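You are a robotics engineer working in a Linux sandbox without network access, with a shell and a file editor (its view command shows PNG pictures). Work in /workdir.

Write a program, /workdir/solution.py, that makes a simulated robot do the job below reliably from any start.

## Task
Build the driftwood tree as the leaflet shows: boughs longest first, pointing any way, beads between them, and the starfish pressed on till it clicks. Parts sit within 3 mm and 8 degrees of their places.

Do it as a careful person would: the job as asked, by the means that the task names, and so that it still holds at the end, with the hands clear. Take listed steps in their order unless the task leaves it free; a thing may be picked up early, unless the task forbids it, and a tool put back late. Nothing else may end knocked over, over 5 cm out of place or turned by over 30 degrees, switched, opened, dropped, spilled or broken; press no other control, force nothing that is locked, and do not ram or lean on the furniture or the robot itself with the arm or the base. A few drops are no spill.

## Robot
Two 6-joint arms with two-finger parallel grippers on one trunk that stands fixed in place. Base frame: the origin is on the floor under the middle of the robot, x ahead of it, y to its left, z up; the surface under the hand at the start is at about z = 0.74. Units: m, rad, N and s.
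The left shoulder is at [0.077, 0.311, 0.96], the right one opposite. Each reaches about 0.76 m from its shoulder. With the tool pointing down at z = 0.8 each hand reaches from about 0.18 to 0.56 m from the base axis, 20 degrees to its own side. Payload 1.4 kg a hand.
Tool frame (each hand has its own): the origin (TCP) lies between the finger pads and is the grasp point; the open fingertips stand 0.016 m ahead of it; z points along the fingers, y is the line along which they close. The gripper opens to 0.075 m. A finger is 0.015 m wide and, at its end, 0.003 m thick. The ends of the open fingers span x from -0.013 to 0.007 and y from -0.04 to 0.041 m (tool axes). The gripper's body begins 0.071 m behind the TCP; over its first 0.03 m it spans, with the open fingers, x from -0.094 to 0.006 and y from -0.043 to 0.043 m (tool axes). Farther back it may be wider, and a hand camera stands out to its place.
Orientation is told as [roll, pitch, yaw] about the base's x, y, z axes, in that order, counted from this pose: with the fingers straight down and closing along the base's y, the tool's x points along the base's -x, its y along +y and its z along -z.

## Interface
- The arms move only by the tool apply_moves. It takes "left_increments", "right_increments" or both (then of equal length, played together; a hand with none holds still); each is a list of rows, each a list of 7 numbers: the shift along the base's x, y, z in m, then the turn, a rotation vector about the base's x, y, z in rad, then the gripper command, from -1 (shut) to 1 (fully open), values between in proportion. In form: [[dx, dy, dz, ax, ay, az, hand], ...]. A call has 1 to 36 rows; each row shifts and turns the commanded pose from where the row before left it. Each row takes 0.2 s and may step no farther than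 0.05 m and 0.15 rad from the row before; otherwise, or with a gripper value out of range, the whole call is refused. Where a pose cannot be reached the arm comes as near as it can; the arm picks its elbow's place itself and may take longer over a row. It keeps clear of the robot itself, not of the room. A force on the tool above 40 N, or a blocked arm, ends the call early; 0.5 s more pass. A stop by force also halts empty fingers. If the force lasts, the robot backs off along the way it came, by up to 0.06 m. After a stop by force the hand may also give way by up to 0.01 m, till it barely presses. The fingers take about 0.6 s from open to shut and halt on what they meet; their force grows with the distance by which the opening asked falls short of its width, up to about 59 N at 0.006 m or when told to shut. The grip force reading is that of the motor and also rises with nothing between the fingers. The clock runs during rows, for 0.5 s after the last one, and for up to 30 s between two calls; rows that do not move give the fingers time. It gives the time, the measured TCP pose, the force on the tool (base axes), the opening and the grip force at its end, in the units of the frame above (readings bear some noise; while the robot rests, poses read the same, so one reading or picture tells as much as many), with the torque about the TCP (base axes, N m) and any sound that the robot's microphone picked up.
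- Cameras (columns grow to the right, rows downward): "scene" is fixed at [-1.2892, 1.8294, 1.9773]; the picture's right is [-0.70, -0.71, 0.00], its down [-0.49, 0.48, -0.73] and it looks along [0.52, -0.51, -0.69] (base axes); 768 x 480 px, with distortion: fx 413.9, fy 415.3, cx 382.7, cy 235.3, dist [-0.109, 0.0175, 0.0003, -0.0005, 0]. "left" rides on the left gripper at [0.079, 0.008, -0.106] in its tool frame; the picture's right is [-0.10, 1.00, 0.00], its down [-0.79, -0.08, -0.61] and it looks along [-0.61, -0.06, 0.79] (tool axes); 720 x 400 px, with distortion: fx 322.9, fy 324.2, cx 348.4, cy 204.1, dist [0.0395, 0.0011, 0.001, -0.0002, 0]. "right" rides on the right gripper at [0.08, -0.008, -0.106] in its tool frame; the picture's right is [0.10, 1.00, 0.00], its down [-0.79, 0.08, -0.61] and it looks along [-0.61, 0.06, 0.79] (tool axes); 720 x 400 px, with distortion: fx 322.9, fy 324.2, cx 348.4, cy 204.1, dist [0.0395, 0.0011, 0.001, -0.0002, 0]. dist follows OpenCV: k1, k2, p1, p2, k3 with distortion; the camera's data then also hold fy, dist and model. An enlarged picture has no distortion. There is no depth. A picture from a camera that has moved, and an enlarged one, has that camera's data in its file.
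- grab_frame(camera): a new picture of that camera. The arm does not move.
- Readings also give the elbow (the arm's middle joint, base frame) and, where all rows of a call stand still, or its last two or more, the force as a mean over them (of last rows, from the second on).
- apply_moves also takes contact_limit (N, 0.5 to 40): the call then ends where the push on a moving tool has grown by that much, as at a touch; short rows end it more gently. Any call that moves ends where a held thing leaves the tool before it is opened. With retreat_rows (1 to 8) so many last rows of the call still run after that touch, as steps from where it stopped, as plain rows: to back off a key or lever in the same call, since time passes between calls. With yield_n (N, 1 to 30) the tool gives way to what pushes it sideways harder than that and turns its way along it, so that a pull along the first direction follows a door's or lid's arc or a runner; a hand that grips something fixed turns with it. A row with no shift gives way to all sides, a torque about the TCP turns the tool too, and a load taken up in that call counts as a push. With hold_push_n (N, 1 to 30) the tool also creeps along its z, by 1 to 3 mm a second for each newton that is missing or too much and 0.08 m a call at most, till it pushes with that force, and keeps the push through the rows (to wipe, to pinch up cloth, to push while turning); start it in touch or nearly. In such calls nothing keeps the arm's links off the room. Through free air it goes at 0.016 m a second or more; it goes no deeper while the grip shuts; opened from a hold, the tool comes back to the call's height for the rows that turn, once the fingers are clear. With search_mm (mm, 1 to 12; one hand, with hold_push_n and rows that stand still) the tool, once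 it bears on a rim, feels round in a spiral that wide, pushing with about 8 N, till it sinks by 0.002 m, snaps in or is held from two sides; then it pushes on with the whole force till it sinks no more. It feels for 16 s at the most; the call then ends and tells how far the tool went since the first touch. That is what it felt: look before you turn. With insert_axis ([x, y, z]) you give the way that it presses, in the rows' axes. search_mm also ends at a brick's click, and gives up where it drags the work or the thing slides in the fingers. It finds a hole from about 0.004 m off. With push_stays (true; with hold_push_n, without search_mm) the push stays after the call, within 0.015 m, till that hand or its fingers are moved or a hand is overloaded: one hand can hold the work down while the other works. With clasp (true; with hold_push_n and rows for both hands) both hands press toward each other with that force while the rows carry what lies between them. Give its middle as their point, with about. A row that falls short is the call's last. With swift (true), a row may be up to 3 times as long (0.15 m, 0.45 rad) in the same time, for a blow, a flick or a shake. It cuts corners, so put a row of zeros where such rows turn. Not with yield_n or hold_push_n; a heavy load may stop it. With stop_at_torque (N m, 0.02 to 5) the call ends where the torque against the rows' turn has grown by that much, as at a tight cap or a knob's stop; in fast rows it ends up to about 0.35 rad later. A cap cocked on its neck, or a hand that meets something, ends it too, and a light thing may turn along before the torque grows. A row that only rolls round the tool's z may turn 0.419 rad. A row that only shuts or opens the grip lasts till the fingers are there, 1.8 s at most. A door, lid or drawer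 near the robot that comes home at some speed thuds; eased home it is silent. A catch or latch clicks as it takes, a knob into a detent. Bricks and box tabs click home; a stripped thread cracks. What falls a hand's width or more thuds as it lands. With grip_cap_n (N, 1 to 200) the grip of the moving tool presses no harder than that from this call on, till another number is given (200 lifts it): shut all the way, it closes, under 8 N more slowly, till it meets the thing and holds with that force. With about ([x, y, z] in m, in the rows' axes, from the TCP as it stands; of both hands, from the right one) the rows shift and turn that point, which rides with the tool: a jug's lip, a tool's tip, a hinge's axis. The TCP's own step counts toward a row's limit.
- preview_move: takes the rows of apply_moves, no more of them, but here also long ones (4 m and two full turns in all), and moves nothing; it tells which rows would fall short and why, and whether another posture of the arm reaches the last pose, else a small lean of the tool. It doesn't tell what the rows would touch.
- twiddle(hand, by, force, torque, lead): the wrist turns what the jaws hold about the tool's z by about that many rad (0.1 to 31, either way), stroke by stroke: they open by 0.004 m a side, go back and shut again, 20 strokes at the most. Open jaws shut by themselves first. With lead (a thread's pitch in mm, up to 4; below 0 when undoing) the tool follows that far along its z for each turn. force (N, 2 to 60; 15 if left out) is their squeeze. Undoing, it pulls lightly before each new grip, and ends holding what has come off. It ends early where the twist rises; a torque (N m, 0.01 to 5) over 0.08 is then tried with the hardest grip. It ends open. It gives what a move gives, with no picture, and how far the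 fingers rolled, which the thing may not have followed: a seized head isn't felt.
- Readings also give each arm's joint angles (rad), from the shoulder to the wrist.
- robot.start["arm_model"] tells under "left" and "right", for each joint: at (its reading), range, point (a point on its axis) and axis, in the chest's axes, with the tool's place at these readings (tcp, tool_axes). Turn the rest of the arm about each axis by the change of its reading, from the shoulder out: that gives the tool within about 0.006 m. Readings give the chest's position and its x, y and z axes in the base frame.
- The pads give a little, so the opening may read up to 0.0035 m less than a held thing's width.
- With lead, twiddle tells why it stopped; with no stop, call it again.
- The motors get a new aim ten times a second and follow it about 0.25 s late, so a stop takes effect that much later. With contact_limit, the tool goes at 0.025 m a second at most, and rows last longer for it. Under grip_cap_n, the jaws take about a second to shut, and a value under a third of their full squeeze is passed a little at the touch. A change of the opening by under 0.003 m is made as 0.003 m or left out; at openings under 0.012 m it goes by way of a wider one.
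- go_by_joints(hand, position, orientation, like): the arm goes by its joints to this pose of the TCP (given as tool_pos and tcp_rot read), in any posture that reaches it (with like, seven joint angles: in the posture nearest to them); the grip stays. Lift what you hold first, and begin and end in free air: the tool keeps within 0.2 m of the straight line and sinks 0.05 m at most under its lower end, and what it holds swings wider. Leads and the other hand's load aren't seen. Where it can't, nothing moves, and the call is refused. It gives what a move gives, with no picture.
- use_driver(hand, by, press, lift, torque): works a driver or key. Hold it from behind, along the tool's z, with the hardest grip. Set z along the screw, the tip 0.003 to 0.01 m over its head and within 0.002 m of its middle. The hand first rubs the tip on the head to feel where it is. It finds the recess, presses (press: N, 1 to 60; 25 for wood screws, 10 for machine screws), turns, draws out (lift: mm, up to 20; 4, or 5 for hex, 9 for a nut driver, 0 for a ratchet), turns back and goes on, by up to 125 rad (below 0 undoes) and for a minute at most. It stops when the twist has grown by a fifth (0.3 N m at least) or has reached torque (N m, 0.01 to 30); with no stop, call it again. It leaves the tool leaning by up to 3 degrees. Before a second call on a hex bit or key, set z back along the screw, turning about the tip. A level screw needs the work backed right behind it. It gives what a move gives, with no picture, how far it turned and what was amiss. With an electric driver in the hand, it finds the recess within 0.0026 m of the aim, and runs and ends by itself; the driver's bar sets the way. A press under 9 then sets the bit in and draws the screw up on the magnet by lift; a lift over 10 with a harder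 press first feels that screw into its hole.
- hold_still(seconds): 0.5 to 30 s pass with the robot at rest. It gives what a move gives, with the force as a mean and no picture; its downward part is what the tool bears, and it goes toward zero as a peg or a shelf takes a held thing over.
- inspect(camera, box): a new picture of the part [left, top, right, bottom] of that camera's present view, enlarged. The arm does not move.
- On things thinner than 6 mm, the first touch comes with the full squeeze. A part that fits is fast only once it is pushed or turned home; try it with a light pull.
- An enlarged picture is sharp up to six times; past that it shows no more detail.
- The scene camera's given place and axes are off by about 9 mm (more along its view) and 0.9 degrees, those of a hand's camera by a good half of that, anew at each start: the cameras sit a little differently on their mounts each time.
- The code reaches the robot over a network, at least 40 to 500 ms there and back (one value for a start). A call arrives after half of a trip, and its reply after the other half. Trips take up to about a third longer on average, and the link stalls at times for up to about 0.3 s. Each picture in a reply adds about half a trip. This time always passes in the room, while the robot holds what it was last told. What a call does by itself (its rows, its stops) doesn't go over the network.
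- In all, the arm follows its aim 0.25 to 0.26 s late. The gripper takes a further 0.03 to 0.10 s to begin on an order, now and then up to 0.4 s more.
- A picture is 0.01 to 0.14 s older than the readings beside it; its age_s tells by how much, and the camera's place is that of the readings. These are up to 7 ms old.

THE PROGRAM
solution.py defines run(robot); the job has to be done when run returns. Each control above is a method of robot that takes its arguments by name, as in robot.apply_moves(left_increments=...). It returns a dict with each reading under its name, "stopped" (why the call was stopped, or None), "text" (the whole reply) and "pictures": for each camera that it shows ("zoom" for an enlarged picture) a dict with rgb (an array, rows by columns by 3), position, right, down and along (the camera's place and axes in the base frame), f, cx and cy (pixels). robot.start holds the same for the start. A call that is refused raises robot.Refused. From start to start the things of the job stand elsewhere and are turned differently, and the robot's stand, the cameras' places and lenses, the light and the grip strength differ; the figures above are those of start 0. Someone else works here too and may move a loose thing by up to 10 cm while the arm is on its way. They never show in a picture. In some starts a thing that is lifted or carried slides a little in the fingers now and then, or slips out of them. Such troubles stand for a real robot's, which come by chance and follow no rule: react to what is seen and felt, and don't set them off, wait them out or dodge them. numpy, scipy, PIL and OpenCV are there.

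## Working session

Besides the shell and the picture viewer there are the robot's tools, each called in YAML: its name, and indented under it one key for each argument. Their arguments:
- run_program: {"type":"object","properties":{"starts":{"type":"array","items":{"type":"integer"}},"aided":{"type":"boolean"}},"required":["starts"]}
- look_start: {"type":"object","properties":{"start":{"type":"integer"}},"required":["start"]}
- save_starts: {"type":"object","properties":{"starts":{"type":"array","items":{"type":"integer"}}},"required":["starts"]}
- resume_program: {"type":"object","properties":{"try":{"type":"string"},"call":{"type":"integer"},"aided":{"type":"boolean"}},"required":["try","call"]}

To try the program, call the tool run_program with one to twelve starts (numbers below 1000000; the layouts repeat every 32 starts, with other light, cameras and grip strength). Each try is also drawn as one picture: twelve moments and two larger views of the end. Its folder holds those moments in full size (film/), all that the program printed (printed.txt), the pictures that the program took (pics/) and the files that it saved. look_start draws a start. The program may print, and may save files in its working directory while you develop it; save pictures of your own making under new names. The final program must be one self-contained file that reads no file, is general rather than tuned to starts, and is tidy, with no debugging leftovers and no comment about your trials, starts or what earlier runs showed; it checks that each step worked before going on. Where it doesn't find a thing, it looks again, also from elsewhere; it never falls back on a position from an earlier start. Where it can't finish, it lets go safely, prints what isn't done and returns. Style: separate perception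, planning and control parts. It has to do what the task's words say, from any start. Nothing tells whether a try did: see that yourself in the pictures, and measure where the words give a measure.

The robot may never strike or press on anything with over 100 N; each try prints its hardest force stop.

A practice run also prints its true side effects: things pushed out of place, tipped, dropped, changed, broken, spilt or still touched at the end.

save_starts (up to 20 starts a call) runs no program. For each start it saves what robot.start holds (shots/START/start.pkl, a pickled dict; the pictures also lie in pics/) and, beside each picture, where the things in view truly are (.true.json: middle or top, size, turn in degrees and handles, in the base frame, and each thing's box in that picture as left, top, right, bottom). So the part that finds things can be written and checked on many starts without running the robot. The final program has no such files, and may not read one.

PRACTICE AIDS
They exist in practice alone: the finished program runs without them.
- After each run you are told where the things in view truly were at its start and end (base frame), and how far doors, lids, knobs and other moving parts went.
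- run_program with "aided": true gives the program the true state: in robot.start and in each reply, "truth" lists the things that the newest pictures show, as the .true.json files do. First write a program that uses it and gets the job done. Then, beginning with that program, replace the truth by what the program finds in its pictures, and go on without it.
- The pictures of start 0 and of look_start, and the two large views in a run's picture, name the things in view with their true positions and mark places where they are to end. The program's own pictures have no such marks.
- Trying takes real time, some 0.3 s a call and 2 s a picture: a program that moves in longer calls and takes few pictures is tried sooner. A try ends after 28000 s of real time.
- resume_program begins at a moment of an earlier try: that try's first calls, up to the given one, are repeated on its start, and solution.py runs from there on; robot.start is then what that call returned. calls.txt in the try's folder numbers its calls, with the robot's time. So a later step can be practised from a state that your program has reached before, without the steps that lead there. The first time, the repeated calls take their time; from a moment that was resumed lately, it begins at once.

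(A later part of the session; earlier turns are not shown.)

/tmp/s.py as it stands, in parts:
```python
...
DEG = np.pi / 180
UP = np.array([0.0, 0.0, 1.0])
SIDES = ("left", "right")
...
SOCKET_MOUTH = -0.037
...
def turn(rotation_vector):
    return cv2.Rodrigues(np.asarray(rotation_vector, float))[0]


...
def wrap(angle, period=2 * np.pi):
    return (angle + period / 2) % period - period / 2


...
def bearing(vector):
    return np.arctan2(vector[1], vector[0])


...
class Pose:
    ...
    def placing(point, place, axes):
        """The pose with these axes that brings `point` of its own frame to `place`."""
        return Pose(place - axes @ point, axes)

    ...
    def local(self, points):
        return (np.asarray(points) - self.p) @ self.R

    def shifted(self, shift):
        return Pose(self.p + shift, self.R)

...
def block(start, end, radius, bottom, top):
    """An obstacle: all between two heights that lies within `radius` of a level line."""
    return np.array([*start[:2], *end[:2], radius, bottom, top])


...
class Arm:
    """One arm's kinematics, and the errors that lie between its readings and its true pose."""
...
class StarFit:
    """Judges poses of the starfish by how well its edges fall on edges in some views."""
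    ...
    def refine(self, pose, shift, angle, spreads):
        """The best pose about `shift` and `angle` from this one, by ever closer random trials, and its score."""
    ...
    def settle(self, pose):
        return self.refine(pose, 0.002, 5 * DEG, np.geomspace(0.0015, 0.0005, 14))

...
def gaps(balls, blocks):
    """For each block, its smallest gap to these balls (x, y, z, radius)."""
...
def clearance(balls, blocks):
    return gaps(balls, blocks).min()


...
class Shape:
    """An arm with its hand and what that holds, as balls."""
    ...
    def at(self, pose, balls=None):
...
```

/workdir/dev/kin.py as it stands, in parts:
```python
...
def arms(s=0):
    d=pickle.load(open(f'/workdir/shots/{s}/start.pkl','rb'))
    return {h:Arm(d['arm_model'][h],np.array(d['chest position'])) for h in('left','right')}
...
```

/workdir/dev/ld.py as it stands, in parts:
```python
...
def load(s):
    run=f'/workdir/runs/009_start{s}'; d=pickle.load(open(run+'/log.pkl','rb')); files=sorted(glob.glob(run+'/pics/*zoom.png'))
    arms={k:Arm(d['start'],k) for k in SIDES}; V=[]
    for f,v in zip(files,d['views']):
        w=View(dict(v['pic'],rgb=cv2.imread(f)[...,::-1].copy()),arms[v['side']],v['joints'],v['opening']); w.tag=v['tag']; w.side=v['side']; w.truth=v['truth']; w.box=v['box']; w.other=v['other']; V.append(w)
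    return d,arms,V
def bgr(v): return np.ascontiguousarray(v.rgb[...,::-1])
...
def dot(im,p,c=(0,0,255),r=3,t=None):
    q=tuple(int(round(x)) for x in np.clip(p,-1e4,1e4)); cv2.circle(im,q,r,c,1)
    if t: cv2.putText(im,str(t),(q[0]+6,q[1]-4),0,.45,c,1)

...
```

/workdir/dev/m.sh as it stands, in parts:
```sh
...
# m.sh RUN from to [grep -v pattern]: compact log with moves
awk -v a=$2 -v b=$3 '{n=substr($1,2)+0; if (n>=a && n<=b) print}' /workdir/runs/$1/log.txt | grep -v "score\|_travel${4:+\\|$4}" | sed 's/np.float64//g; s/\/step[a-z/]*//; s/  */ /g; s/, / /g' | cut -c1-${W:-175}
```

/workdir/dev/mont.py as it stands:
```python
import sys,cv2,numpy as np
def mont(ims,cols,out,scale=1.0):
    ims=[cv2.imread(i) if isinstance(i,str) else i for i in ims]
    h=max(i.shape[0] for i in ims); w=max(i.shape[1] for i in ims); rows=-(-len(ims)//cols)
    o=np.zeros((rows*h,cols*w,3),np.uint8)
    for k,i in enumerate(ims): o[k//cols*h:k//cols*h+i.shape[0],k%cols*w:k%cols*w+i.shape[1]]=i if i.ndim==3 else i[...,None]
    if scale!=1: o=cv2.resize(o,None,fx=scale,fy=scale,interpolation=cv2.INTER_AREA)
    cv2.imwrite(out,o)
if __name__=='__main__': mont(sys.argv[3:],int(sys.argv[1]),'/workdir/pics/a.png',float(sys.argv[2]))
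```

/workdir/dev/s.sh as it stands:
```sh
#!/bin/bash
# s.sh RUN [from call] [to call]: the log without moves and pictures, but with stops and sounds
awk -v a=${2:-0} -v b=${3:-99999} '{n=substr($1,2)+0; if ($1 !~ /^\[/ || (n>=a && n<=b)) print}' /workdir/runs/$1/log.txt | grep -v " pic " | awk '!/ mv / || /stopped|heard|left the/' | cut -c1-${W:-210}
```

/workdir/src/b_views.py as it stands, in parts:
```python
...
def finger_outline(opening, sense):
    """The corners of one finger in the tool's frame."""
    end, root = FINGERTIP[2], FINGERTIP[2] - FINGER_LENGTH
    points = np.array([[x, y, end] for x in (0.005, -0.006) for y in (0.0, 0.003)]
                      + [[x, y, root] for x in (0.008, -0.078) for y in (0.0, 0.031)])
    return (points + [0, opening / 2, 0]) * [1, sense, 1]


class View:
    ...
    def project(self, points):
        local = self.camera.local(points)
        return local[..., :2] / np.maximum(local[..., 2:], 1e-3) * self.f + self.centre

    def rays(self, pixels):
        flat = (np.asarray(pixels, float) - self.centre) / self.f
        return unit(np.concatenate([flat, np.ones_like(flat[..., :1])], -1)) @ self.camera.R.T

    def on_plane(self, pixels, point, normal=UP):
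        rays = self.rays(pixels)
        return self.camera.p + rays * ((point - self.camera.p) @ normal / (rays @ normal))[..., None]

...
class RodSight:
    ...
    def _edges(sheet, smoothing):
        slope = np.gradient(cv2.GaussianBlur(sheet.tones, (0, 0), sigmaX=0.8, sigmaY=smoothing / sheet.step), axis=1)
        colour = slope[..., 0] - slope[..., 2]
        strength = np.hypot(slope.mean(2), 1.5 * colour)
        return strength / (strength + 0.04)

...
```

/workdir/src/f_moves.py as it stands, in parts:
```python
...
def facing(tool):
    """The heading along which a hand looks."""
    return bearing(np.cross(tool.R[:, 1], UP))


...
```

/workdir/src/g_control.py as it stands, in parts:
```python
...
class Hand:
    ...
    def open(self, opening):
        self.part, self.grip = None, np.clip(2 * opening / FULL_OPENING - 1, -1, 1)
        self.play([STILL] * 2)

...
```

```bash
cd /workdir; cat > dev/t42.py <<'EOF'
exec(open('/workdir/dev/ld.py').read())
D=[(s,[Pose(*p) for p in ps],r,w) for s,ps,r,w in pickle.load(open('dev/map.pkl','rb'))]
st=pickle.load(open('shots/0/start.pkl','rb')); arms={s:Arm(st,s) for s in SIDES}
def body(P): 
    return [block([P[0]-0.03,-P[1]],[P[0]-0.03,P[1]],0.03,0,P[2]),block([P[0]-0.13,-P[1]+.07],[P[0]-0.13,P[1]-.07],0.1,0,P[2]), block([0.06,0.3],[0.06,0.3],P[3],0,P[4]), block([0.06,-0.3],[0.06,-0.3],P[3],0,P[4])]
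def body(P): 
    return [block([P[0]-0.1,-P[1]],[P[0]-0.1,P[1]],0.1,0,P[2]), block([0.06,0.3],[0.06,0.3],P[3],0,P[4]), block([0.06,-0.3],[0.06,-0.3],P[3],0,P[4])]
S=[]
for side,poses,row,why in D:
    if row<1: continue
    a=arms[side]; sh=Shape(a); hit='body' in why
    if not hit and row<len(poses): continue
    p=poses[min(row,len(poses)-1)]
    if (p@a.told_mount.p)[2]<0.77 or p.p[0]<0.22: continue
    S.append((hit,sh.at(p,sh.body),sh.at(poses[row-1],sh.body),p,a))
for P in ([0.165,0.42,0.84,0.06,1.0],[0.165,0.42,0.845,0.07,1.0],[0.17,0.42,0.845,0.07,1.0],[0.16,0.42,0.845,0.07,1.0],[0.16,0.45,0.845,0.07,1.0],[0.16,0.4,0.845,0.07,1.0]):
    B=body(P)
    f=np.array([clearance(s[1],B) for s in S if s[0]]); l=np.array([clearance(s[2],B) for s in S if s[0]]); o=np.array([clearance(s[1],B) for s in S if not s[0]])
    print(P,'first bad',np.percentile(f,[5,25,50,75,95,100])*1e3,'last ok',np.percentile(l,[5,50,95])*1e3,'free but barred',(o<0.006).sum(),len(o))
B=body([0.16,0.42,0.845,0.07,1.0])
for hit,a,b,p,arm in S:
    g=gaps(b,B)
    if g.min()<-0.015 or hit and gaps(a,B).min()>0.004: print(hit,'%.3f'%g.min(),g.argmin(),p.p.round(3),(p@arm.told_mount.p).round(3),round(facing(p)/DEG),round(np.degrees(np.arccos(-p.R[2,2]))))
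EOF
python3 dev/t42.py
```

```text
[0.165, 0.42, 0.84, 0.06, 1.0] first bad [-20.2231 -10.5233  -5.1419  -1.082    8.7853  46.0911] last ok [-14.6272   1.8131  14.0321] free but barred 45 245
[0.165, 0.42, 0.845, 0.07, 1.0] first bad [-28.5857 -13.5458  -8.817   -5.6124   3.8257  41.0999] last ok [-22.4696  -1.8568   8.8229] free but barred 58 245
[0.17, 0.42, 0.845, 0.07, 1.0] first bad [-28.5857 -16.3543 -11.45    -7.0665   3.6312  39.9155] last ok [-22.4696  -3.996    8.0987] free but barred 61 245
[0.16, 0.42, 0.845, 0.07, 1.0] first bad [-27.7367 -10.8991  -6.2637  -3.0226   4.6625  41.6252] last ok [-21.5447   1.3654  10.5638] free but barred 46 245
[0.16, 0.45, 0.845, 0.07, 1.0] first bad [-27.7367 -10.9099  -6.2637  -3.0226   4.6625  41.6252] last ok [-21.5447   1.3654  10.5638] free but barred 51 245
[0.16, 0.4, 0.845, 0.07, 1.0] first bad [-27.7367 -10.6882  -6.1996  -2.3754   4.6625  41.6252] last ok [-21.5447   1.4794  10.5638] free but barred 44 245
True -0.021 1 [0.25 0.21 0.96] [0.138 0.276 0.99 ] -27 40
True -0.053 0 [0.235 0.515 0.796] [0.12  0.45  0.815] 33 45
True -0.016 1 [0.241 0.327 0.811] [0.123 0.347 0.867] -6 28
False -0.070 0 [0.242 0.448 0.75 ] [0.111 0.454 0.773] 1 43
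True -0.019 1 [0.248 0.243 0.91 ] [0.143 0.291 0.975] -20 24
True 0.018 0 [ 0.227 -0.145  0.831] [ 0.213 -0.016  0.804] -80 65
True -0.023 0 [ 0.287 -0.08   0.854] [ 0.177 -0.051  0.786] -11 84
True 0.007 0 [0.23  0.214 0.804] [0.116 0.205 0.871] 8 22
True -0.023 1 [0.251 0.296 0.872] [0.125 0.329 0.896] -11 43
True -0.016 1 [0.237 0.217 0.95 ] [0.143 0.31  0.965] -41 47
False -0.018 0 [0.275 0.49  0.75 ] [0.16  0.476 0.814] 11 24
True -0.026 1 [0.223 0.371 0.792] [0.126 0.314 0.863] 35 20
True -0.029 1 [0.227 0.292 0.827] [0.118 0.327 0.895] -14 22
True -0.017 1 [0.262 0.349 0.92 ] [0.144 0.322 0.973] 17 30
False -0.020 0 [0.239 0.553 0.75 ] [0.117 0.515 0.784] 21 38
True -0.020 0 [0.293 0.238 0.767] [0.165 0.203 0.772] 19 51
True -0.031 1 [0.24  0.226 0.865] [0.121 0.279 0.889] -21 43
True -0.021 1 [0.234 0.272 0.858] [0.11  0.249 0.899] 14 35
True 0.052 0 [0.22 0.09 0.82] [0.221 0.208 0.88 ] -86 26
False -0.023 1 [0.223 0.307 0.798] [0.137 0.311 0.898] 2 4
True -0.022 0 [ 0.261 -0.45   0.868] [ 0.129 -0.445  0.849] -6 61
True 0.035 0 [0.225 0.13  0.82 ] [0.194 0.016 0.881] 71 25
False -0.020 0 [ 0.29  -0.484  0.89 ] [ 0.168 -0.456  0.845] -17 72
True 0.035 0 [ 0.235 -0.001  0.791] [ 0.282 -0.097  0.87 ] 112 16
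True 0.047 0 [ 0.221 -0.032  0.81 ] [ 0.242 -0.133  0.895] 97 13
True 0.010 0 [0.222 0.146 0.784] [0.216 0.024 0.839] 83 28
True -0.015 2 [ 0.266 -0.258  0.94 ] [ 0.138 -0.261  0.976] -3 37
```

```bash
cd /workdir; for r in 030_start0 030_start2 033_start9 033_start48 033_start51 033_start38; do echo == $r; n=$(grep -m1 "plan 15" runs/$r/log.txt | cut -d']' -f1 | tr -d '['); dev/s.sh $r $n | grep -v "gauge\|refit" | sed 's/np.float64//g' | cut -c1-170 | head -32; done
```

```text
== 030_start0
[527] plan 15 star 0.030 [ 0.4232 -0.0131  0.7557] left False [ 0.0095  0.     -0.008 ]
[550] plan 15 star 0.030 [0.3503 0.0057 0.7474] left True [ 0.008  0.    -0.012]
[566]     score 0.55 / 0.30
[566]     score 0.56 / 0.11
[568]     score 0.67 / 0.30
[568]     score 0.53 / 0.11
[568] offset [-1.2025  1.3843 16.7425]
[568]    truth ('topper', [0.506, 0.145, 1.038], 76.0, 2)
[570]     score 0.66 / 0.30
[570]     score 0.57 / 0.11
[572]     score 0.56 / 0.30
[572]     score 0.62 / 0.11
[572] offset [-0.0212  1.0538 11.5746]
[572]    truth ('topper', [0.507, 0.144, 1.032], 76.0, 2)
[573] lower [1.1194 0.0117 5.4388]
[578]   upright 0.68 [-4.2508  0.5216 -2.9199] 0.9945622842146864 170.24277824161746
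[588]  mv l 6 _bear_down/press/press_star/step d [-39.8  18.7 -77.6] p [0.515, 0.1412, 1.04] F [-2.5, 1.3, 2.3] w 0.0265 0.0 heard: snap stopped in row 6 (left hand): the
[588] press 19 True True
[593] cpu 85.16936165
== 030_start2
[516] plan 15 star 0.030 [ 0.4418 -0.1307  0.7532] right False [ 0.0102  0.     -0.0167]
[519] SETBACK the star is not where it was
[525] plan 15 star 0.030 [ 0.4401 -0.1314  0.7548] right False [ 0.0072  0.     -0.0154]
[548] plan 15 star 0.030 [ 0.3594 -0.1383  0.7474] right True [ 0.0112  0.     -0.012 ]
[564]     score 0.34 / 0.30
[564]     score 0.73 / 0.11
[566]     score 0.61 / 0.30
[566]     score 0.56 / 0.11
[566] offset [-5.8183  0.39   15.1111]
[566]    truth ('topper', [0.51, -0.002, 1.035], 144.0, 12)
[569]     score 0.64 / 0.30
[569]     score 0.56 / 0.11
[571]     score 0.37 / 0.30
[571]     score 0.67 / 0.11
[571] offset [ 1.6696 -0.2895  8.6112]
[571]    truth ('topper', [0.517, -0.004, 1.029], 144.0, 13)
[573]     score 0.34 / 0.30
[573]     score 0.75 / 0.11
[575]     score 0.64 / 0.30
[575]     score 0.53 / 0.11
[575] offset [-0.3491 -1.1713  7.3306]
[575]    truth ('topper', [0.515, -0.004, 1.027], 144.0, 13)
[576]  mv r 13 lower/thread d [  0.    1.1 -25.2] p [0.5084, -0.0098, 1.0023] F [-0.9, -0.1, -0.2] w 0.0211 13.6 stopped in row 13 (right hand): the held thing left the t
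[576] lower [ 0.6409 -0.0105 10.6361]
[579]     score 0.30 / 0.30
[580] SETBACK the star has slipped out of the right hand
[585]   upright 0.57 [-1.8631 -1.8926 -0.9115] 0.9927711447700405 -64.91933625228593
[594]  mv r 6 _bear_down/press/press_star/step d [-27.2 -11.1 -66.2] p [0.5141, 0.0114, 1.0284] F [-0.4, -0.5, 0.3] w 0.0265 0.0 heard: snap stopped in row 6 (right hand)
[594] press 19 True True
[599] cpu 88.09319914699999
== 033_start9
[495] plan 15 star 0.030 [0.3331 0.063  0.7486] left True [ 0.0126  0.     -0.012 ]
[511]     score 0.47 / 0.30
[511]     score 0.50 / 0.11
[513]     score 0.15 / 0.30
[515]     score 0.52 / 0.30
[515]     score 0.64 / 0.11
[517]     score 0.62 / 0.30
[517]     score 0.62 / 0.11
[517] offset [-0.2617  0.6361 14.3505]
[517]    truth ('topper', [0.46, 0.197, 1.035], 72.0, 4)
[518] lower [0.7455 0.2223 6.5659]
[523]   upright 0.55 [ 5.3431 -2.9815  0.9585] 0.9977433882684001 170.41411801096314
[532]  mv l 6 _bear_down/press/press_star/step d [-43.7  14.  -72.6] p [0.4756, 0.1909, 1.0304] F [-2.3, 0.4, 2.1] w 0.026 0.1 heard: snap stopped in row 6 (left hand): t
[532] press 19 True True
[537] cpu 72.524033188
== 033_start48
[574] plan 15 star 0.030 [ 0.3879 -0.0354  0.7548] left True [ 0.0154  0.     -0.012 ]
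[591]     score 0.33 / 0.30
[591]     score 0.37 / 0.11
[593]     score 0.52 / 0.30
[593]     score 0.41 / 0.11
[593] offset [-1.6389  0.1967 14.7203]
[593]    truth ('topper', [0.512, 0.144, 1.035], 67.0, 9)
[596]     score 0.53 / 0.30
[596]     score 0.38 / 0.11
[598]     score 0.36 / 0.30
[598]     score 0.43 / 0.11
[598] offset [ 0.1275 -0.2215 11.8902]
[598]    truth ('topper', [0.514, 0.144, 1.032], 67.0, 10)
[599] lower [ 3.0062 -1.1118 12.8827]
[602]     score 0.34 / 0.30
[602]     score 0.42 / 0.11
[604]     score 0.57 / 0.30
[604]     score 0.36 / 0.11
[604] offset [-0.3648  0.0879 17.3833]
[604]    truth ('topper', [0.514, 0.143, 1.037], 68.0, 11)
[605] lower [ 0.9837  0.0768 11.911 ]
[607] SETBACK the star does not go on the rod
[612]  mv l 8 lay_down/free_hands d [  0.2   0.  -18.4] p [0.3796, -0.0474, 0.7685] F [-1.0, 0.5, 1.8] w 0.0356 16.9 stopped in row 7 (left hand): the force on the tool c
[621] plan 15 star 0.030 [ 0.3882 -0.0345  0.7548] left True [ 0.0154  0.     -0.012 ]
[638]     score 0.34 / 0.30
[638]     score 0.42 / 0.11
[640]     score 0.52 / 0.30
[640]     score 0.41 / 0.11
[640] offset [-1.9506 -0.7892 13.6265]
[640]    truth ('topper', [0.511, 0.144, 1.034], 70.0, 8)
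[642]     score 0.52 / 0.30
[642]     score 0.35 / 0.11
== 033_start51
[563] plan 15 star 0.030 [0.338  0.0214 0.7487] left True [ 0.0102  0.     -0.0135]
[579]     score 0.62 / 0.30
[579]     score 0.45 / 0.11
[581]     score 0.43 / 0.30
[581]     score 0.38 / 0.11
[581] offset [-2.8144  1.3708 11.1754]
[581]    truth ('topper', [0.508, 0.096, 1.032], 63.0, 4)
[583]     score 0.43 / 0.30
[583]     score 0.36 / 0.11
[585]     score 0.60 / 0.30
[585]     score 0.51 / 0.11
[585] offset [-0.2956  0.7432 12.3142]
[585]    truth ('topper', [0.51, 0.095, 1.034], 63.0, 4)
[586] lower [ 0.9992 -1.5203  6.3585]
[591]   upright 0.69 [-4.3864  1.0189 -2.0362] 0.9920226514819167 160.9528310510168
[601]  mv l 6 _bear_down/press/press_star/step d [-35.8  23.  -80.1] p [0.508, 0.0849, 1.0485] F [-2.6, 1.2, 2.7] w 0.0263 0.1 heard: snap stopped in row 6 (left hand): t
[601] press 19 True True
[606] cpu 80.449870455
== 033_start38
[547] plan 15 star 0.030 [ 0.3845 -0.031   0.7537] left True [ 0.0156  0.     -0.012 ]
[564]     score 0.40 / 0.30
[564]     score 0.50 / 0.11
[566]     score 0.41 / 0.30
[566]     score 0.62 / 0.11
[566] offset [ 2.7247 -0.8293 14.3688]
[566]    truth ('topper', [0.514, 0.145, 1.035], 66.0, 6)
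[569]     score 0.45 / 0.30
[569]     score 0.56 / 0.11
[571]     score 0.41 / 0.30
[571]     score 0.59 / 0.11
[571] offset [-0.7591  0.7219 11.8989]
[571]    truth ('topper', [0.51, 0.146, 1.032], 66.0, 6)
[572] lower [-0.114   0.0822  4.0531]
[577]   upright 0.69 [-6.3177  0.1536 -1.0715] 0.9956782973616559 169.59077637063388
[584]  mv l 5 _bear_down/press/press_star/step d [-10.    3.4 -29.4] p [0.5483, 0.1402, 1.006] F [-1.0, 0.0, -0.8] w 0.0256 0.0 stopped in row 5 (left hand): the arm was 
[584] press 19 True False
[589]  mv l 5 _bear_down/press/press_star/step d [ -9.    3.5 -29.2] p [0.5461, 0.1413, 1.0059] F [-0.5, 0.7, -0.2] w 0.0256 0.1 stopped in row 5 (left hand): the arm was
[589] press 24 True False
[594]  mv l 5 _bear_down/press/press_star/step d [ -9.8   3.4 -29.3] p [0.5463, 0.1413, 1.0065] F [0.0, 0.7, -0.7] w 0.0256 0.1 stopped in row 5 (left hand): the arm was 
[594] press 30 True False
[597] SETBACK the starfish has not clicked home
[599]   upright 0.69 [-4.2028  3.533  -1.9224] 0.9964268539582941 169.41838085179148
[606]  mv l 5 _bear_down/press/press_star/step d [ -9.1   2.7 -29.4] p [0.5493, 0.1441, 1.0066] F [-0.4, -0.3, -1.0] w 0.0256 0.0 stopped in row 5 (left hand): the arm wa
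[606] press 19 True False
[611]  mv l 5 _bear_down/press/press_star/step d [ -9.3   3.7 -29.3] p [0.5467, 0.1424, 1.0053] F [-0.4, -0.2, 0.4] w 0.0256 0.0 stopped in row 5 (left hand): the arm was
[611] press 24 True False
[616]  mv l 5 _bear_down/press/press_star/step d [ -8.9   2.6 -29.4] p [0.5476, 0.1433, 1.0052] F [0.8, 0.0, -0.1] w 0.0256 0.1 stopped in row 5 (left hand): the arm was 
[616] press 30 True False
[619] SETBACK the starfish has not clicked home
[621]   upright 0.70 [-1.318   0.5313  0.3368] 0.9965705294990507 171.06657173999128
[627]  mv l 5 _bear_down/press/press_star/step d [ -9.1   3.9 -29.1] p [0.5492, 0.143, 1.006] F [-0.1, 1.3, 0.0] w 0.0256 0.0 stopped in row 5 (left hand): the arm was bl
```

```bash
cd /workdir; cat src/b_wstar.py src/b_vheld.py; cat dev/t40.py
```

```text
STAR_SHOWN = 0.48  # the least score of a fit that is to be trusted
STAR_FARTHEST = 0.62  # beyond this lies the leaflet with its drawings


def star_outline(count):
    """Points along the star's ten edges and on its tips, in the plane (y, z), with their outward normals."""
    points, normals = [], []
    for angle in np.arange(5) * 72 * DEG:
        out, across = np.array([np.sin(angle), np.cos(angle)]), np.array([np.cos(angle), -np.sin(angle)])
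        for sense in (1, -1):
            notch = STAR_NOTCH * (out * np.cos(36 * DEG) + sense * across * np.sin(36 * DEG))
            end = out * (STAR_RADIUS - 0.003) + sense * across * STAR_TIP_WIDTH / 2
            along = unit(end - notch)
            points += [notch + (end - notch) * share for share in (np.arange(count) + 0.7) / count]
            normals += [sense * np.array([along[1], -along[0]])] * count
        points.append(out * STAR_RADIUS)
        normals.append(out)
    return np.array(points), np.array(normals)


def star_hints(view, centre, half):
    """Places and turns at which the edges in this view run like those of a lying star, the likeliest first."""
    sheet = Sheet.flat(view, np.array([*centre[:2], BOARD_Z + 0.006]), half, 0.001)
    tones = blurred(sheet.tones, 1.0)
    doubled = sum((along + 1j * across) ** 2 for along, across in map(np.gradient, (tones.mean(2), tones[..., 0] - tones[..., 2])))
    doubled = (doubled / (abs(doubled) + 0.012 ** 2) * sheet.well_seen(0.003))
    facing = [cv2.dilate(blurred((doubled * np.exp(-2j * angle)).real.clip(0).astype(np.float32) ** 3, 1.0), np.ones((4, 4)))[::2, ::2]
              for angle in np.arange(20) * 9 * DEG]
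    points, normals = (values[:, 0] + 1j * values[:, 1] for values in star_outline(3))
    scores = []
    for spin in np.exp(1j * np.arange(8) * 9 * DEG):
        scores.append(np.mean([np.roll(facing[round(np.angle(normal) / (9 * DEG)) % 20], (-round(point.real / 0.002), -round(point.imag / 0.002)), (0, 1))
                               for point, normal in zip(points * spin, normals * spin)], 0))
    best = blurred(np.max(scores, 0), 0.7)
    best -= 0.6 * cv2.blur(np.mean(facing, 0), (30, 30))
    found = np.argwhere((best == ndimage.maximum_filter(best, 21)) & (best > 0.2))
    hints = [(best[i, j], sheet.place(2 * i, 2 * j), np.pi / 2 + 9 * DEG * np.argmax([score[i, j] for score in scores])) for i, j in found]
    return sorted(hints, key=lambda hint: -hint[0])


def lying_star(place, heading, dip=8 * DEG):
    """The pose of a star that lies with its top pointing along `heading`."""
    top = level(heading) * np.cos(dip) - UP * np.sin(dip)
    across = level(heading - np.pi / 2)
    return Pose(place, np.column_stack([np.cross(across, top), across, top]))


class StarFit:
    """Judges poses of the starfish by how well its edges fall on edges in some views."""

    def __init__(self, views, hidden=lambda view: view.own_hand()):
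        self.views = views
        self.images = [np.dstack([blurred(view.tones(), 0.6), ~view.covered(hidden(view))]).astype(np.float32) for view in views]
        points, normals = star_outline(5)
        bare = (abs(points[:, 0]) > SOCKET_RADIUS + 0.002) | (points[:, 1] > -0.008)
        self.points, self.normals = np.insert(points[bare], 0, 0, 1), np.insert(normals[bare], 0, 0, 1)

    def _edges(self, eye):
        """The edges seen from `eye`, all in the star's frame: points, the normals across them, and weights."""
        face = np.array([np.sign(eye[0]) * STAR_THICKNESS / 2, 0, 0])
        wall = self.normals @ unit(eye) > 0.15
        toward = unit(eye * [1, 1, 0])
        aside = np.cross(UP, toward)
        flanks = [(sense * aside * SOCKET_RADIUS + UP * z, sense * aside) for sense in (1, -1)
                  for z in np.linspace(SOCKET_MOUTH + 0.002, SOCKET_SHOULDER - 0.006, 5)]
        ring = [toward * np.cos(angle) + aside * np.sin(angle) for angle in np.arange(-5, 6) * 15 * DEG]
        if eye[2] < SOCKET_MOUTH - 0.1 * np.linalg.norm(eye):
            mouth = [(-ray * (SOCKET_RADIUS - 0.0007) + UP * SOCKET_MOUTH, -ray - UP) for ray in ring]
            mouth += [(sense * ray * ROD_RADIUS + UP * SOCKET_MOUTH, ray) for ray in ring[1::2] for sense in (1, -1)]
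        else:
            mouth = [(ray * (SOCKET_RADIUS - 0.0007) + UP * SOCKET_MOUTH, ray - UP) for ray in ring]
        socket = np.array(flanks + mouth)
        points = np.vstack([self.points + face, (self.points - face)[wall], socket[:, 0]])
        normals = np.vstack([self.normals, self.normals[wall], unit(socket[:, 1])])
        return points, normals, np.r_[np.where(wall, 0.6, 1), np.full(wall.sum(), 0.6), np.ones(len(socket))]

    def scores(self, pose, changes, spread):
        """For each change (a shift, then a turn) of `pose`: the share of the edges that show within `spread`."""
        axes = Rotation.from_rotvec(changes[:, 3:]).as_matrix() @ pose.R
        total, weight = 0.0, 0.0
        for view, image in zip(self.views, self.images):
            points, normals, weights = self._edges(pose.local(view.camera.p))
            sides = np.vstack([points - normals * spread, points + normals * spread])
            pixels = view.project(sides @ axes.transpose(0, 2, 1) + (pose.p + changes[:, None, :3])).astype(np.float32)
            inner, outer = np.split(cv2.remap(image, pixels, None, cv2.INTER_LINEAR), 2, axis=1)
            step, seen = (inner - outer)[..., :3], np.minimum(inner[..., 3], outer[..., 3]) > 0.99
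            contrast = np.hypot(step.mean(2), step[..., 0] - step[..., 2])
            total = total + np.where(seen, contrast / (contrast + 0.12), 0.3) @ weights
            weight += weights.sum()
        return total / weight

    def refine(self, pose, shift, angle, spreads):
        """The best pose about `shift` and `angle` from this one, by ever closer random trials, and its score."""
        random, covariance = np.random.default_rng(0), np.diag(np.repeat([shift, angle], 3) ** 2)
        for spread in spreads:
            changes = random.multivariate_normal(np.zeros(6), covariance, 250)
            best = changes[np.argsort(-self.scores(pose, changes, spread))[:25]]
            mean = best.mean(0)
            pose, covariance = Pose(pose.p + mean[:3], turn(mean[3:]) @ pose.R), 0.3 * covariance + 0.7 * best.T @ best / len(best)
        return pose, self.scores(pose, np.zeros((1, 6)), 0.0008)[0]

    def settle(self, pose):
        return self.refine(pose, 0.002, 5 * DEG, np.geomspace(0.0015, 0.0005, 14))

    def from_hint(self, place, heading):
        """Tries the socket in each of the five notches."""
        first = [self.refine(lying_star(place, heading + k * 72 * DEG), 0.003, 10 * DEG, np.geomspace(0.0025, 0.001, 10))
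                 for k in range(5)]
        pose = max(first, key=lambda fit: fit[1])[0]
        turned = [Pose(pose.p, pose.R @ turn([k * 72 * DEG, 0, 0])) for k in range(5)]
        return max(map(self.settle, turned), key=lambda fit: fit[1])


def find_star(views, centre=WORK_MIDDLE, half=WORK_HALF):
    """The pose of the starfish where it lies, or None."""
    hints = sorted((hint for view in views for hint in star_hints(view, centre, half)[:2]), key=lambda hint: -hint[0])
    tried = []
    for score, place, heading in hints:
        if score > 0.27 and place[0] < STAR_FARTHEST and len(tried) < 3 and all(np.linalg.norm(place - other) > 0.02 for other in tried):
            tried.append(place)
            clear = [view for view in views if Sheet.flat(view, place, (0.04, 0.04), 0.005).seen.mean() > 0.85]
            pose, fit = StarFit(sorted(clear, key=lambda view: view.grain(place))[:3]).from_hint(place, heading) if clear else (None, 0)
            if fit > STAR_SHOWN:
                return pose
    return None


def find_upright_star(view, guess):
    """The pose of the starfish on the rod, sought near the pose `guess`; or None."""
    fit = StarFit([view])
    starts = [Pose(guess.p, turn(UP * swing * DEG) @ guess.R) for swing in (0, -30, 30)]
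    pose, score = max((fit.settle(fit.refine(start, 0.003, 6 * DEG, np.geomspace(0.0025, 0.001, 10))[0]) for start in starts),
                      key=lambda result: result[1])
    'L' in globals() and L('  upright %.2f' % score, (pose.p - guess.p) * 1e3, pose.R[2, 2], bearing(pose.R[:, 0]) / DEG)  # DEV
    if score < STAR_SHOWN or pose.R[2, 2] < np.cos(15 * DEG):
        return None
    return Pose(view.on_plane(view.project(pose.p), guess.p, unit((pose.p - view.camera.p) * [1, 1, 0])), turn(UP * bearing(pose.R[:, 0])))


def facing_sheet(view, centre, half, step):
    """An upright patch of a view, square to the line of sight."""
    sight = unit(centre - view.camera.p)
    right = unit(np.cross(sight, UP))
    return Sheet(view, centre, np.cross(sight, right), right, half, step, hidden=[])


def mean_over(image, area):
    return cv2.filter2D(image, -1, (area / area.sum()).astype(np.float32), borderType=cv2.BORDER_REPLICATE)


def best_pixel(view, sheet, response, reach, threshold):
    """Where a response is highest within `reach` of the sheet's middle; None if it stays under the threshold."""
    response = response * (np.hypot(*np.meshgrid(sheet.v, sheet.u)) < reach)
    'L' in globals() and L('    score %.2f / %.2f' % (response.max(), threshold))  # DEV
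    if response.max() < threshold:
        return None
    return view.project(sheet.place(*np.unravel_index(response.argmax(), response.shape)))


def find_rod_tip(view, guess, reach, shaft):
    """The pixel of the rod's tip near `guess`, by the outline of its cone and of so much of its shaft; or None."""
    sheet = facing_sheet(view, guess, (reach + shaft + ROD_CONE, reach + 0.005), 0.0002)
    squash = np.sqrt(1 - unit(guess - view.camera.p)[2] ** 2)
    along, across = np.gradient(blurred(sheet.tones, 0.9), axis=(0, 1))
    count = round((shaft + ROD_CONE) * squash / sheet.step)
    down, right = np.mgrid[-count:count + 1, -25:26] * sheet.step
    down /= squash
    width = np.interp(down, [0, ROD_CONE], [ROD_FLAT, ROD_RADIUS])
    sides = []
    for sense in (1, -1):
        parts = []
        for low, high, slope in ((0.0, ROD_CONE, (ROD_RADIUS - ROD_FLAT) / ROD_CONE), (ROD_CONE, np.inf, 0.0)):
            change = across - sense * slope * along
            strength = np.hypot(change.mean(2), 1.5 * (change[..., 0] - change[..., 2]))
            strength /= strength + 0.04
            on, beside = (mean_over(strength, (down >= low) & (down < high) & (abs(sense * right - width - gap) < 0.00015)) for gap in (0, 0.0012))
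            parts.append(on - beside)
        beyond = mean_over(strength, (down < 0.001) & (down > -0.003) & (abs(sense * right - ROD_RADIUS) < 0.00015))
        sides.append((parts[0] + parts[1]) / 2 - 0.3 * beyond)
    return best_pixel(view, sheet, 0.6 * np.minimum(*sides) + 0.2 * sum(sides), reach, 0.3)


def find_slanted_hole(view, guess, reach):
    """The pixel of a hole near `guess` that is seen at a low angle: a dark oval in an even face; or None."""
    sheet = facing_sheet(view, guess, (reach + 0.005, reach + 0.007), 0.0002)
    tones = np.dstack([sheet.tones.max(2), np.ptp(sheet.tones, axis=2)])  # brightness and colourfulness
    down, right = np.mgrid[-20:21, -30:31] * sheet.step
    steepness = abs(unit(view.camera.p - guess)[2])
    response = np.zeros(sheet.seen.shape)
    for squash, slant in itertools.product(np.maximum(steepness + np.array([-0.08, 0.0, 0.1]), 0.08), (-0.1, 0.0, 0.1)):
        high = down - slant * right
        core, inner, near, far = (np.hypot(right / (HOLE_RADIUS + gap), high / max(HOLE_RADIUS * squash + gap, 1e-4)) < 1 for gap in (-0.001, -0.0002, 0.0002, 0.0009))
        sectors = np.arctan2(high / squash, right) // (60 * DEG) % 6
        rim = np.array([mean_over(tones, far & ~near & (sectors == k)) for k in range(6)])
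        pit = np.array([mean_over(tones[..., 0], inner & ~core & (sectors == k)) for k in range(6)])
        response = np.maximum(response, (rim[..., 0] - pit).min(0) - np.ptp(rim, axis=0) @ [0.3, 0.5])
    return best_pixel(view, sheet, response, reach, 0.11)


def solve_offset(measures):
    """The offset that fits these measures, each a direction and the distance along it; None if they are too few or disagree."""
    directions, distances = np.array([each[0] for each in measures]).reshape(-1, 3), np.array([each[1] for each in measures])
    if np.linalg.eigvalsh(directions.T @ directions)[0] < 0.14:
        return None
    offset = np.linalg.lstsq(directions, distances, rcond=None)[0]
    return offset if np.linalg.norm(directions @ offset - distances) < 0.0015 else None
exec(open('/workdir/dev/ld.py').read())
import re,time
D=[]
for r in ('030_start0','030_start2','033_start9','033_start38','033_start48','033_start51'):
    V=views(r); txt=open('/workdir/runs/'+r+'/log.txt').read()
    tip=np.array(re.search(r'\] tip \[([^\]]*)\]',txt)[1].split(),float)
    G=[v for v in V if '_gauge' in v.who and hasattr(v,'dots') and any('star' in t['name'] and t['centre'][2]>1 for t in v.truth)]
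    for a,b in zip(G,G[1:]):
        if b.call-a.call!=2 or D and D[-1][2] is a: continue
        t=[t for t in a.truth if 'star' in t['name']][0]; rod=np.mean([u['centre'] for u in a.truth if 'bough' in u['name']],0)
        mouth=crossing([Mark(v,v.dots[0][0],'x') for v in(a,b)]); tp=crossing([Mark(v,v.dots[1][0],'x') for v in(a,b)])
        lean=(np.array(t['centre'])-rod-(mouth-tp))[:2]/.036
        D.append((r,a,b,mouth,t['yaw'],t['tilt'],lean))
pickle.dump(D,open('/workdir/dev/tilt.pkl','wb'))
ims=[]
for r,a,b,mouth,yaw,tilt,lean in D:
    R=turn(UP*(yaw+90)*DEG); g=Pose.placing(UP*SOCKET_MOUTH,mouth,R); t0=time.time()
    fit=StarFit([a,b]); p,sc=fit.settle(fit.refine(g,.002,8*DEG,np.geomspace(.0025,.001,10))[0])
    print(r[-2:],a.n,'true',tilt,(lean/DEG).round(),'fit %.2f'%sc,(p.R[:2,2]/DEG).round(1),'yaw %.0f'%(wrap(bearing(p.R[:,0])-(yaw+90)*DEG)/DEG),'%.1fs'%(time.time()-t0))
    if len(ims)<12 and (r!='033_start48' or len(ims)<10) and (not ims or last!=r):
      for v in(a,b):
        im=bgr(v).copy()
        for q in v.project(p@fit._edges(p.local(v.camera.p))[0]): dot(im,q,(0,0,255),1)
        ims.append(im)
    last=r
mont(ims,4,'/workdir/pics/a.png',.55)
```

```bash
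cd /workdir; cat > dev/t43.py <<'EOF'
exec(open('/workdir/dev/ld.py').read())
import time
D=pickle.load(open('/workdir/dev/tilt.pkl','rb'))
ims=[]; last=None
for r,a,b,mouth,yaw,tilt,lean in D:
    R=turn(UP*(yaw+90)*DEG); g=Pose.placing(UP*SOCKET_MOUTH,mouth,R); t0=time.time()
    if g.R[0,0]>0: g=Pose(g.p,g.R@turn(UP*np.pi))
    tool=g@Pose(np.array([.012,0,-.012]),np.array([[0, 0, -1], [0, -1, 0], [-1, 0, 0.0]]))
    for v in (a,b):
        v.camera=v.camera.shifted(mouth-v.on_plane(v.dots[0][0],mouth,v.rays(v.dots[0][0])))
    fing=[tool@finger_outline(.038,s) for s in (1,-1)]
    o=[]
    for hid in (lambda v:[], lambda v:fing):
        fit=StarFit([a,b],hid); p,sc=fit.settle(fit.refine(g,.002,8*DEG,np.geomspace(.0025,.001,10))[0]); l=g.R.T@p.R[:,2]
        o.append('fit %.2f (%5.1f %5.1f) yaw %3.0f m %s'%(sc,-l[0]/DEG,-l[1]/DEG,wrap(bearing(p.R[:,0])-bearing(g.R[:,0]))/DEG,((p@(UP*SOCKET_MOUTH)-mouth)*1e3).round()))
    l=-g.R.T@np.append(lean,0)/DEG
    print(r[-2:],a.n,'views',[round(wrap(bearing(v.rays(v.dots[0][0]))-facing(tool))/DEG) for v in(a,b)],'true %2d (%5.1f %5.1f)'%(tilt,l[0],l[1]),*o)
    if len(ims)<12 and last!=r:
      for v in(a,b):
        im=bgr(v).copy()
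        for q in v.project(p@fit._edges(p.local(v.camera.p))[0]): dot(im,q,(0,0,255),1)
        c=v.project(p.p).astype(int); k=int(v.f/np.linalg.norm(v.camera.p-p.p)*.05); im=cv2.getRectSubPix(im,(2*k,2*k),tuple(map(float,c))); ims.append(cv2.resize(im,(400,400)))
    last=r
mont(ims,4,'/workdir/pics/a.png',1)
EOF
python3 dev/t43.py
```

```text
t0 142 views [49, 109] true  2 ( -0.1  -3.9) fit 0.58 ( -2.3  -5.8) yaw   0 m [0. 1. 0.] fit 0.53 ( -3.5  -4.8) yaw   1 m [0. 1. 0.]
t0 144 views [109, 49] true  2 ( -0.7  -3.8) fit 0.58 ( -4.8  -5.1) yaw   1 m [ 1.  0. -0.] fit 0.54 ( -4.9  -4.7) yaw   1 m [ 1.  0. -0.]
t2 143 views [-79, -149] true 12 (  9.0  -9.6) fit 0.64 (  3.8  -8.5) yaw  -5 m [ 0.  1. -0.] fit 0.51 (  7.7 -10.5) yaw   1 m [-4.  2. -2.]
t2 145 views [-148, -78] true 12 (  8.2  -8.8) fit 0.64 (  4.1  -8.2) yaw  -5 m [ 0.  0. -0.] fit 0.52 (  4.3  -8.7) yaw  -5 m [-0.  1. -0.]
t2 147 views [-78, -148] true 13 (  9.3 -10.5) fit 0.64 (  4.4  -8.4) yaw  -5 m [0. 1. 0.] fit 0.53 (  4.3  -8.6) yaw  -6 m [ 0.  1. -0.]
t9 134 views [70, 108] true  4 (  2.4   2.5) fit 0.58 (  1.3   1.8) yaw  -1 m [0. 1. 0.] fit 0.53 (  1.6   3.4) yaw  -1 m [-0. -0. -0.]
38 149 views [58, 117] true  5 (  4.2   3.9) fit 0.63 (  2.4   2.9) yaw   1 m [0. 1. 0.] fit 0.56 (  2.4   2.9) yaw   0 m [0. 1. 0.]
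38 151 views [118, 59] true  6 (  3.8   2.6) fit 0.63 (  1.8   1.3) yaw  -0 m [0. 0. 0.] fit 0.56 (  2.4   3.3) yaw   1 m [0. 1. 0.]
48 148 views [59, 119] true  9 (  9.4   1.7) fit 0.59 (  6.6   1.0) yaw   0 m [0. 0. 0.] fit 0.53 (  6.8   1.7) yaw   1 m [0. 0. 0.]
48 150 views [118, 59] true 10 (  9.8   2.6) fit 0.59 (  6.8   1.7) yaw   0 m [0. 0. 0.] fit 0.53 (  6.6   2.6) yaw   1 m [ 0.  0. -0.]
48 152 views [58, 117] true 11 ( 11.0   0.5) fit 0.60 (  8.8  -0.3) yaw  -1 m [0. 0. 0.] fit 0.54 (  8.4   1.4) yaw   1 m [0. 0. 0.]
48 159 views [56, 116] true  8 (  7.9   2.2) fit 0.59 (  5.6   0.8) yaw   0 m [0. 0. 0.] fit 0.53 (  5.4   1.3) yaw   0 m [0. 0. 0.]
48 161 views [115, 56] true  8 (  8.4   1.2) fit 0.58 (  4.9   0.5) yaw   1 m [0. 1. 0.] fit 0.52 (  4.9   1.8) yaw   2 m [0. 0. 0.]
48 163 views [55, 114] true  8 (  7.1   1.2) fit 0.58 (  5.0   1.7) yaw   1 m [0. 0. 0.] fit 0.52 (  5.1   1.1) yaw   1 m [0. 0. 0.]
48 170 views [57, 117] true 10 ( 10.3   1.6) fit 0.59 (  7.4   0.8) yaw   1 m [0. 0. 0.] fit 0.54 (  7.6   0.9) yaw   1 m [-0.  0.  0.]
48 172 views [115, 56] true 10 (  9.9   1.1) fit 0.58 (  7.2   0.4) yaw   0 m [0. 0. 0.] fit 0.52 (  7.0   0.6) yaw   1 m [0. 0. 0.]
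48 174 views [56, 115] true 11 ( 10.6   1.5) fit 0.60 (  9.5  -0.8) yaw  -2 m [0. 1. 0.] fit 0.54 (  8.6   1.8) yaw   1 m [0. 1. 1.]
48 181 views [58, 118] true  9 (  9.5   2.0) fit 0.60 (  6.2   1.6) yaw   0 m [ 0. -0.  0.] fit 0.53 (  6.4   2.3) yaw   0 m [0. 0. 0.]
48 183 views [117, 58] true  9 (  9.6   2.6) fit 0.59 (  6.9   0.8) yaw   1 m [0. 0. 0.] fit 0.53 (  6.5   1.3) yaw   1 m [0. 0. 0.]
48 185 views [58, 117] true 13 ( 11.9   0.0) fit 0.61 ( 10.2   0.5) yaw   0 m [0. 0. 0.] fit 0.54 (  9.7   1.4) yaw   0 m [0. 0. 0.]
51 150 views [70, 130] true  4 (  4.1   1.8) fit 0.59 (  0.3   1.8) yaw   2 m [0. 0. 0.] fit 0.51 ( -1.6   5.0) yaw  -7 m [ 0. -1. -0.]
51 152 views [129, 69] true  4 (  4.2   2.3) fit 0.58 (  0.5   1.3) yaw   4 m [0. 0. 0.] fit 0.50 ( -2.4   2.5) yaw  -5 m [ 0. -0. -0.]
```

View /workdir/pics/a.png

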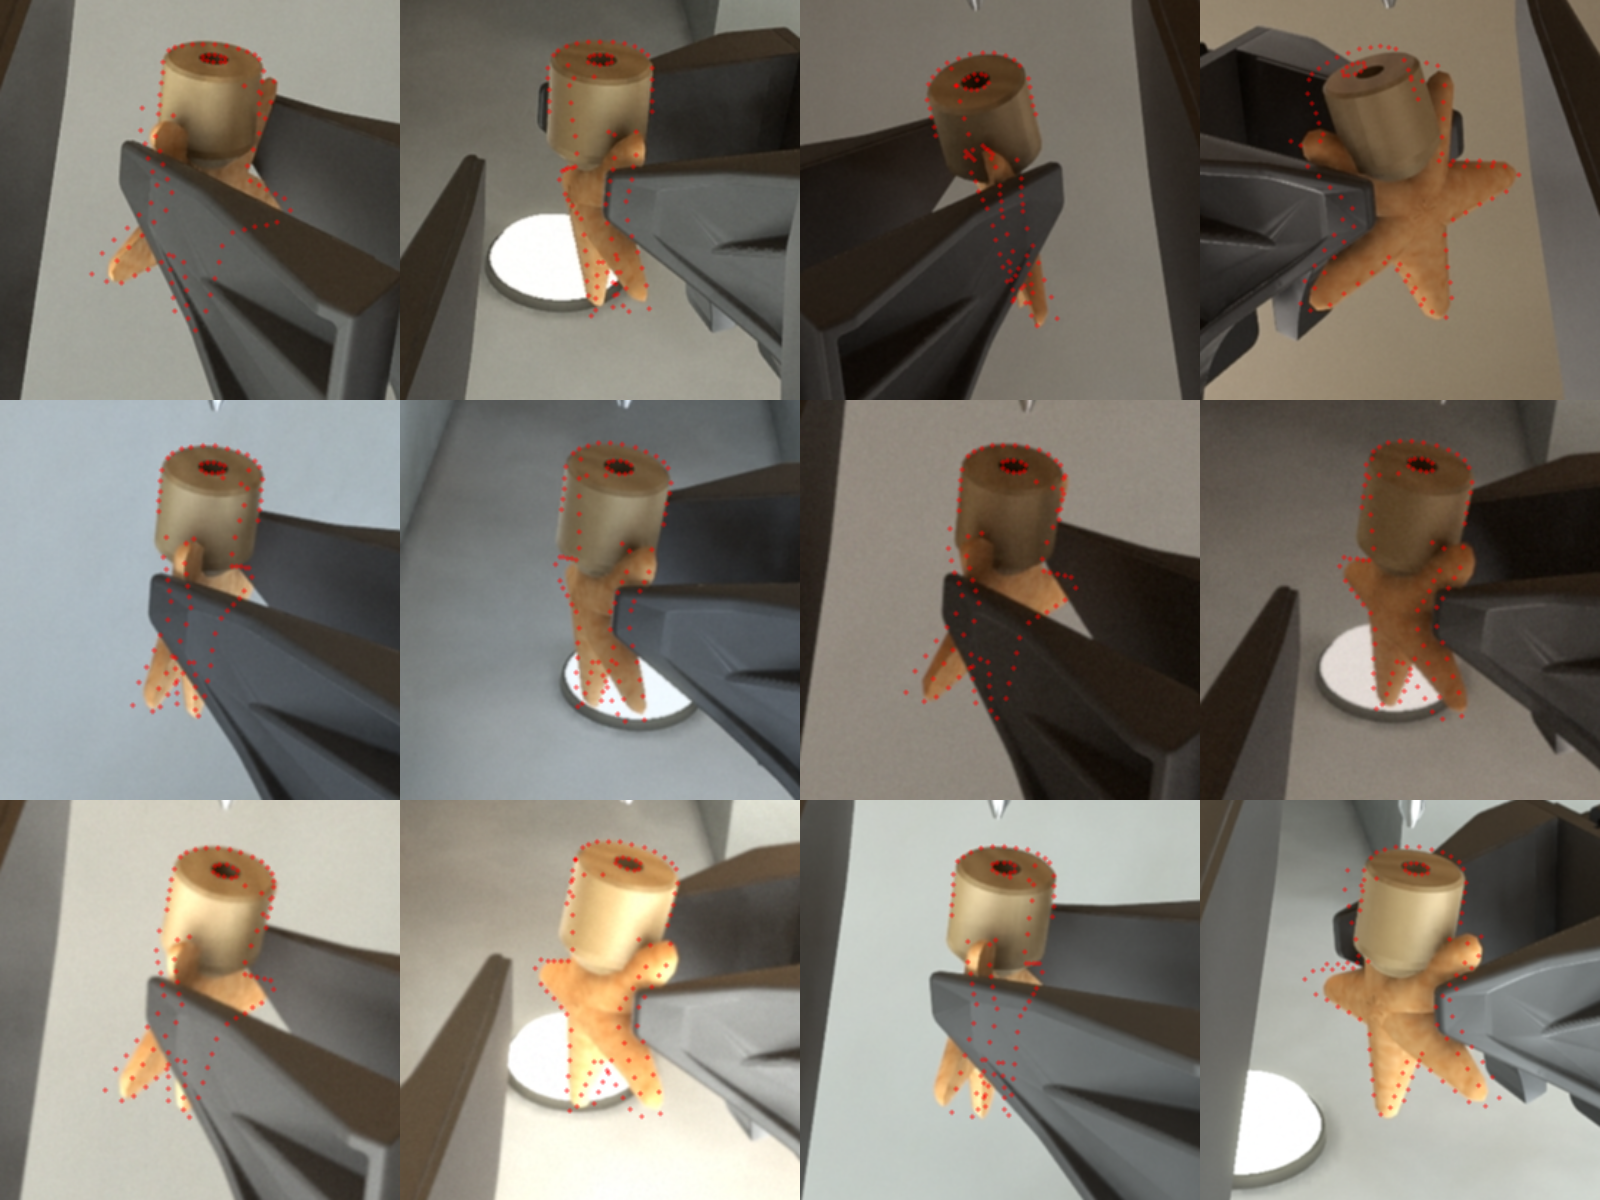

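```bash
cd /workdir; cat > dev/t44.py <<'EOF'
exec(open('/workdir/dev/ld.py').read())
D=pickle.load(open('/workdir/dev/tilt.pkl','rb')); E=[]; last=None
for r,a,b,mouth,yaw,tilt,lean in D:
    if r==last: continue
    last=r
    R=turn(UP*(yaw+90)*DEG); g=Pose.placing(UP*SOCKET_MOUTH,mouth,R)
    if g.R[0,0]>0: g=Pose(g.p,g.R@turn(UP*np.pi))
    for v in (a,b): v.camera=v.camera.shifted(mouth-v.on_plane(v.dots[0][0],mouth,v.rays(v.dots[0][0])))
    E.append((a,b,g,-g.R.T@np.append(lean,0)/DEG))
for th in (0.005,0.004,0.003):
  STAR_THICKNESS=th
  for off in (0,-0.001,-0.002,0.001):
    o=[];S=[]
    for a,b,g,l0 in E:
        fit=StarFit([a,b],lambda v:[]); fit.points=fit.points+[off,0,0]
        p,sc=fit.settle(fit.refine(g,.002,8*DEG,np.geomspace(.0025,.001,10))[0]); l=-g.R.T@p.R[:,2]/DEG
        o.append((l-l0)[:2]); S.append(sc)
    print(th,off,'%.3f'%np.mean(S),np.array(o).T.round(1).tolist())
EOF
python3 dev/t44.py
```

```text
0.005 0 0.603 [[-2.2, -5.2, -1.1, -1.8, -2.8, -3.8], [-1.9, 1.1, -0.7, -1.0, -0.7, 0.0]]
0.005 -0.001 0.595 [[-3.4, -6.7, -1.8, -2.3, -3.5, -4.7], [-1.9, 0.8, -0.1, -1.7, -0.6, -0.5]]
0.005 -0.002 0.587 [[-4.7, -8.1, -2.9, -3.8, -4.4, -5.9], [2.0, 1.0, -0.7, -1.4, -0.6, -0.4]]
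0.005 0.001 0.612 [[-1.6, -4.3, -0.7, -0.4, -1.8, -5.1], [-1.5, 1.2, -1.9, -1.5, -0.6, 3.2]]
0.004 0 0.613 [[-4.1, -5.1, -1.6, -1.5, -2.3, -2.7], [-0.6, 1.1, -0.6, -1.7, -0.3, -0.5]]
0.004 -0.001 0.604 [[-2.7, -6.1, -2.5, -2.3, -3.3, -3.8], [0.6, 1.1, -0.2, -1.9, -0.4, -0.8]]
0.004 -0.002 0.594 [[-4.4, -6.9, -3.1, -5.6, -6.3, -4.6], [2.3, 0.5, 0.6, -2.1, -1.3, -0.7]]
0.004 0.001 0.619 [[-1.8, -3.9, -0.4, -1.5, -1.7, -1.6], [1.4, 1.0, -0.5, -2.6, -0.4, -0.4]]
0.003 0 0.617 [[-2.7, -3.7, -1.4, -1.1, -2.1, -2.7], [2.1, 1.1, -0.7, -1.9, -0.7, -0.2]]
0.003 -0.001 0.611 [[-2.8, -4.7, -2.4, -1.9, -4.4, -3.8], [0.8, 1.3, 0.2, -1.4, -0.6, -0.1]]
0.003 -0.002 0.604 [[-3.3, -2.8, -3.5, -3.1, -6.3, -4.9], [-1.1, 2.8, 0.7, -1.2, -1.1, 0.0]]
0.003 0.001 0.622 [[-2.0, -3.5, -0.3, -1.6, -1.2, -1.6], [2.0, 0.9, -0.7, -2.9, -0.7, -0.2]]
```

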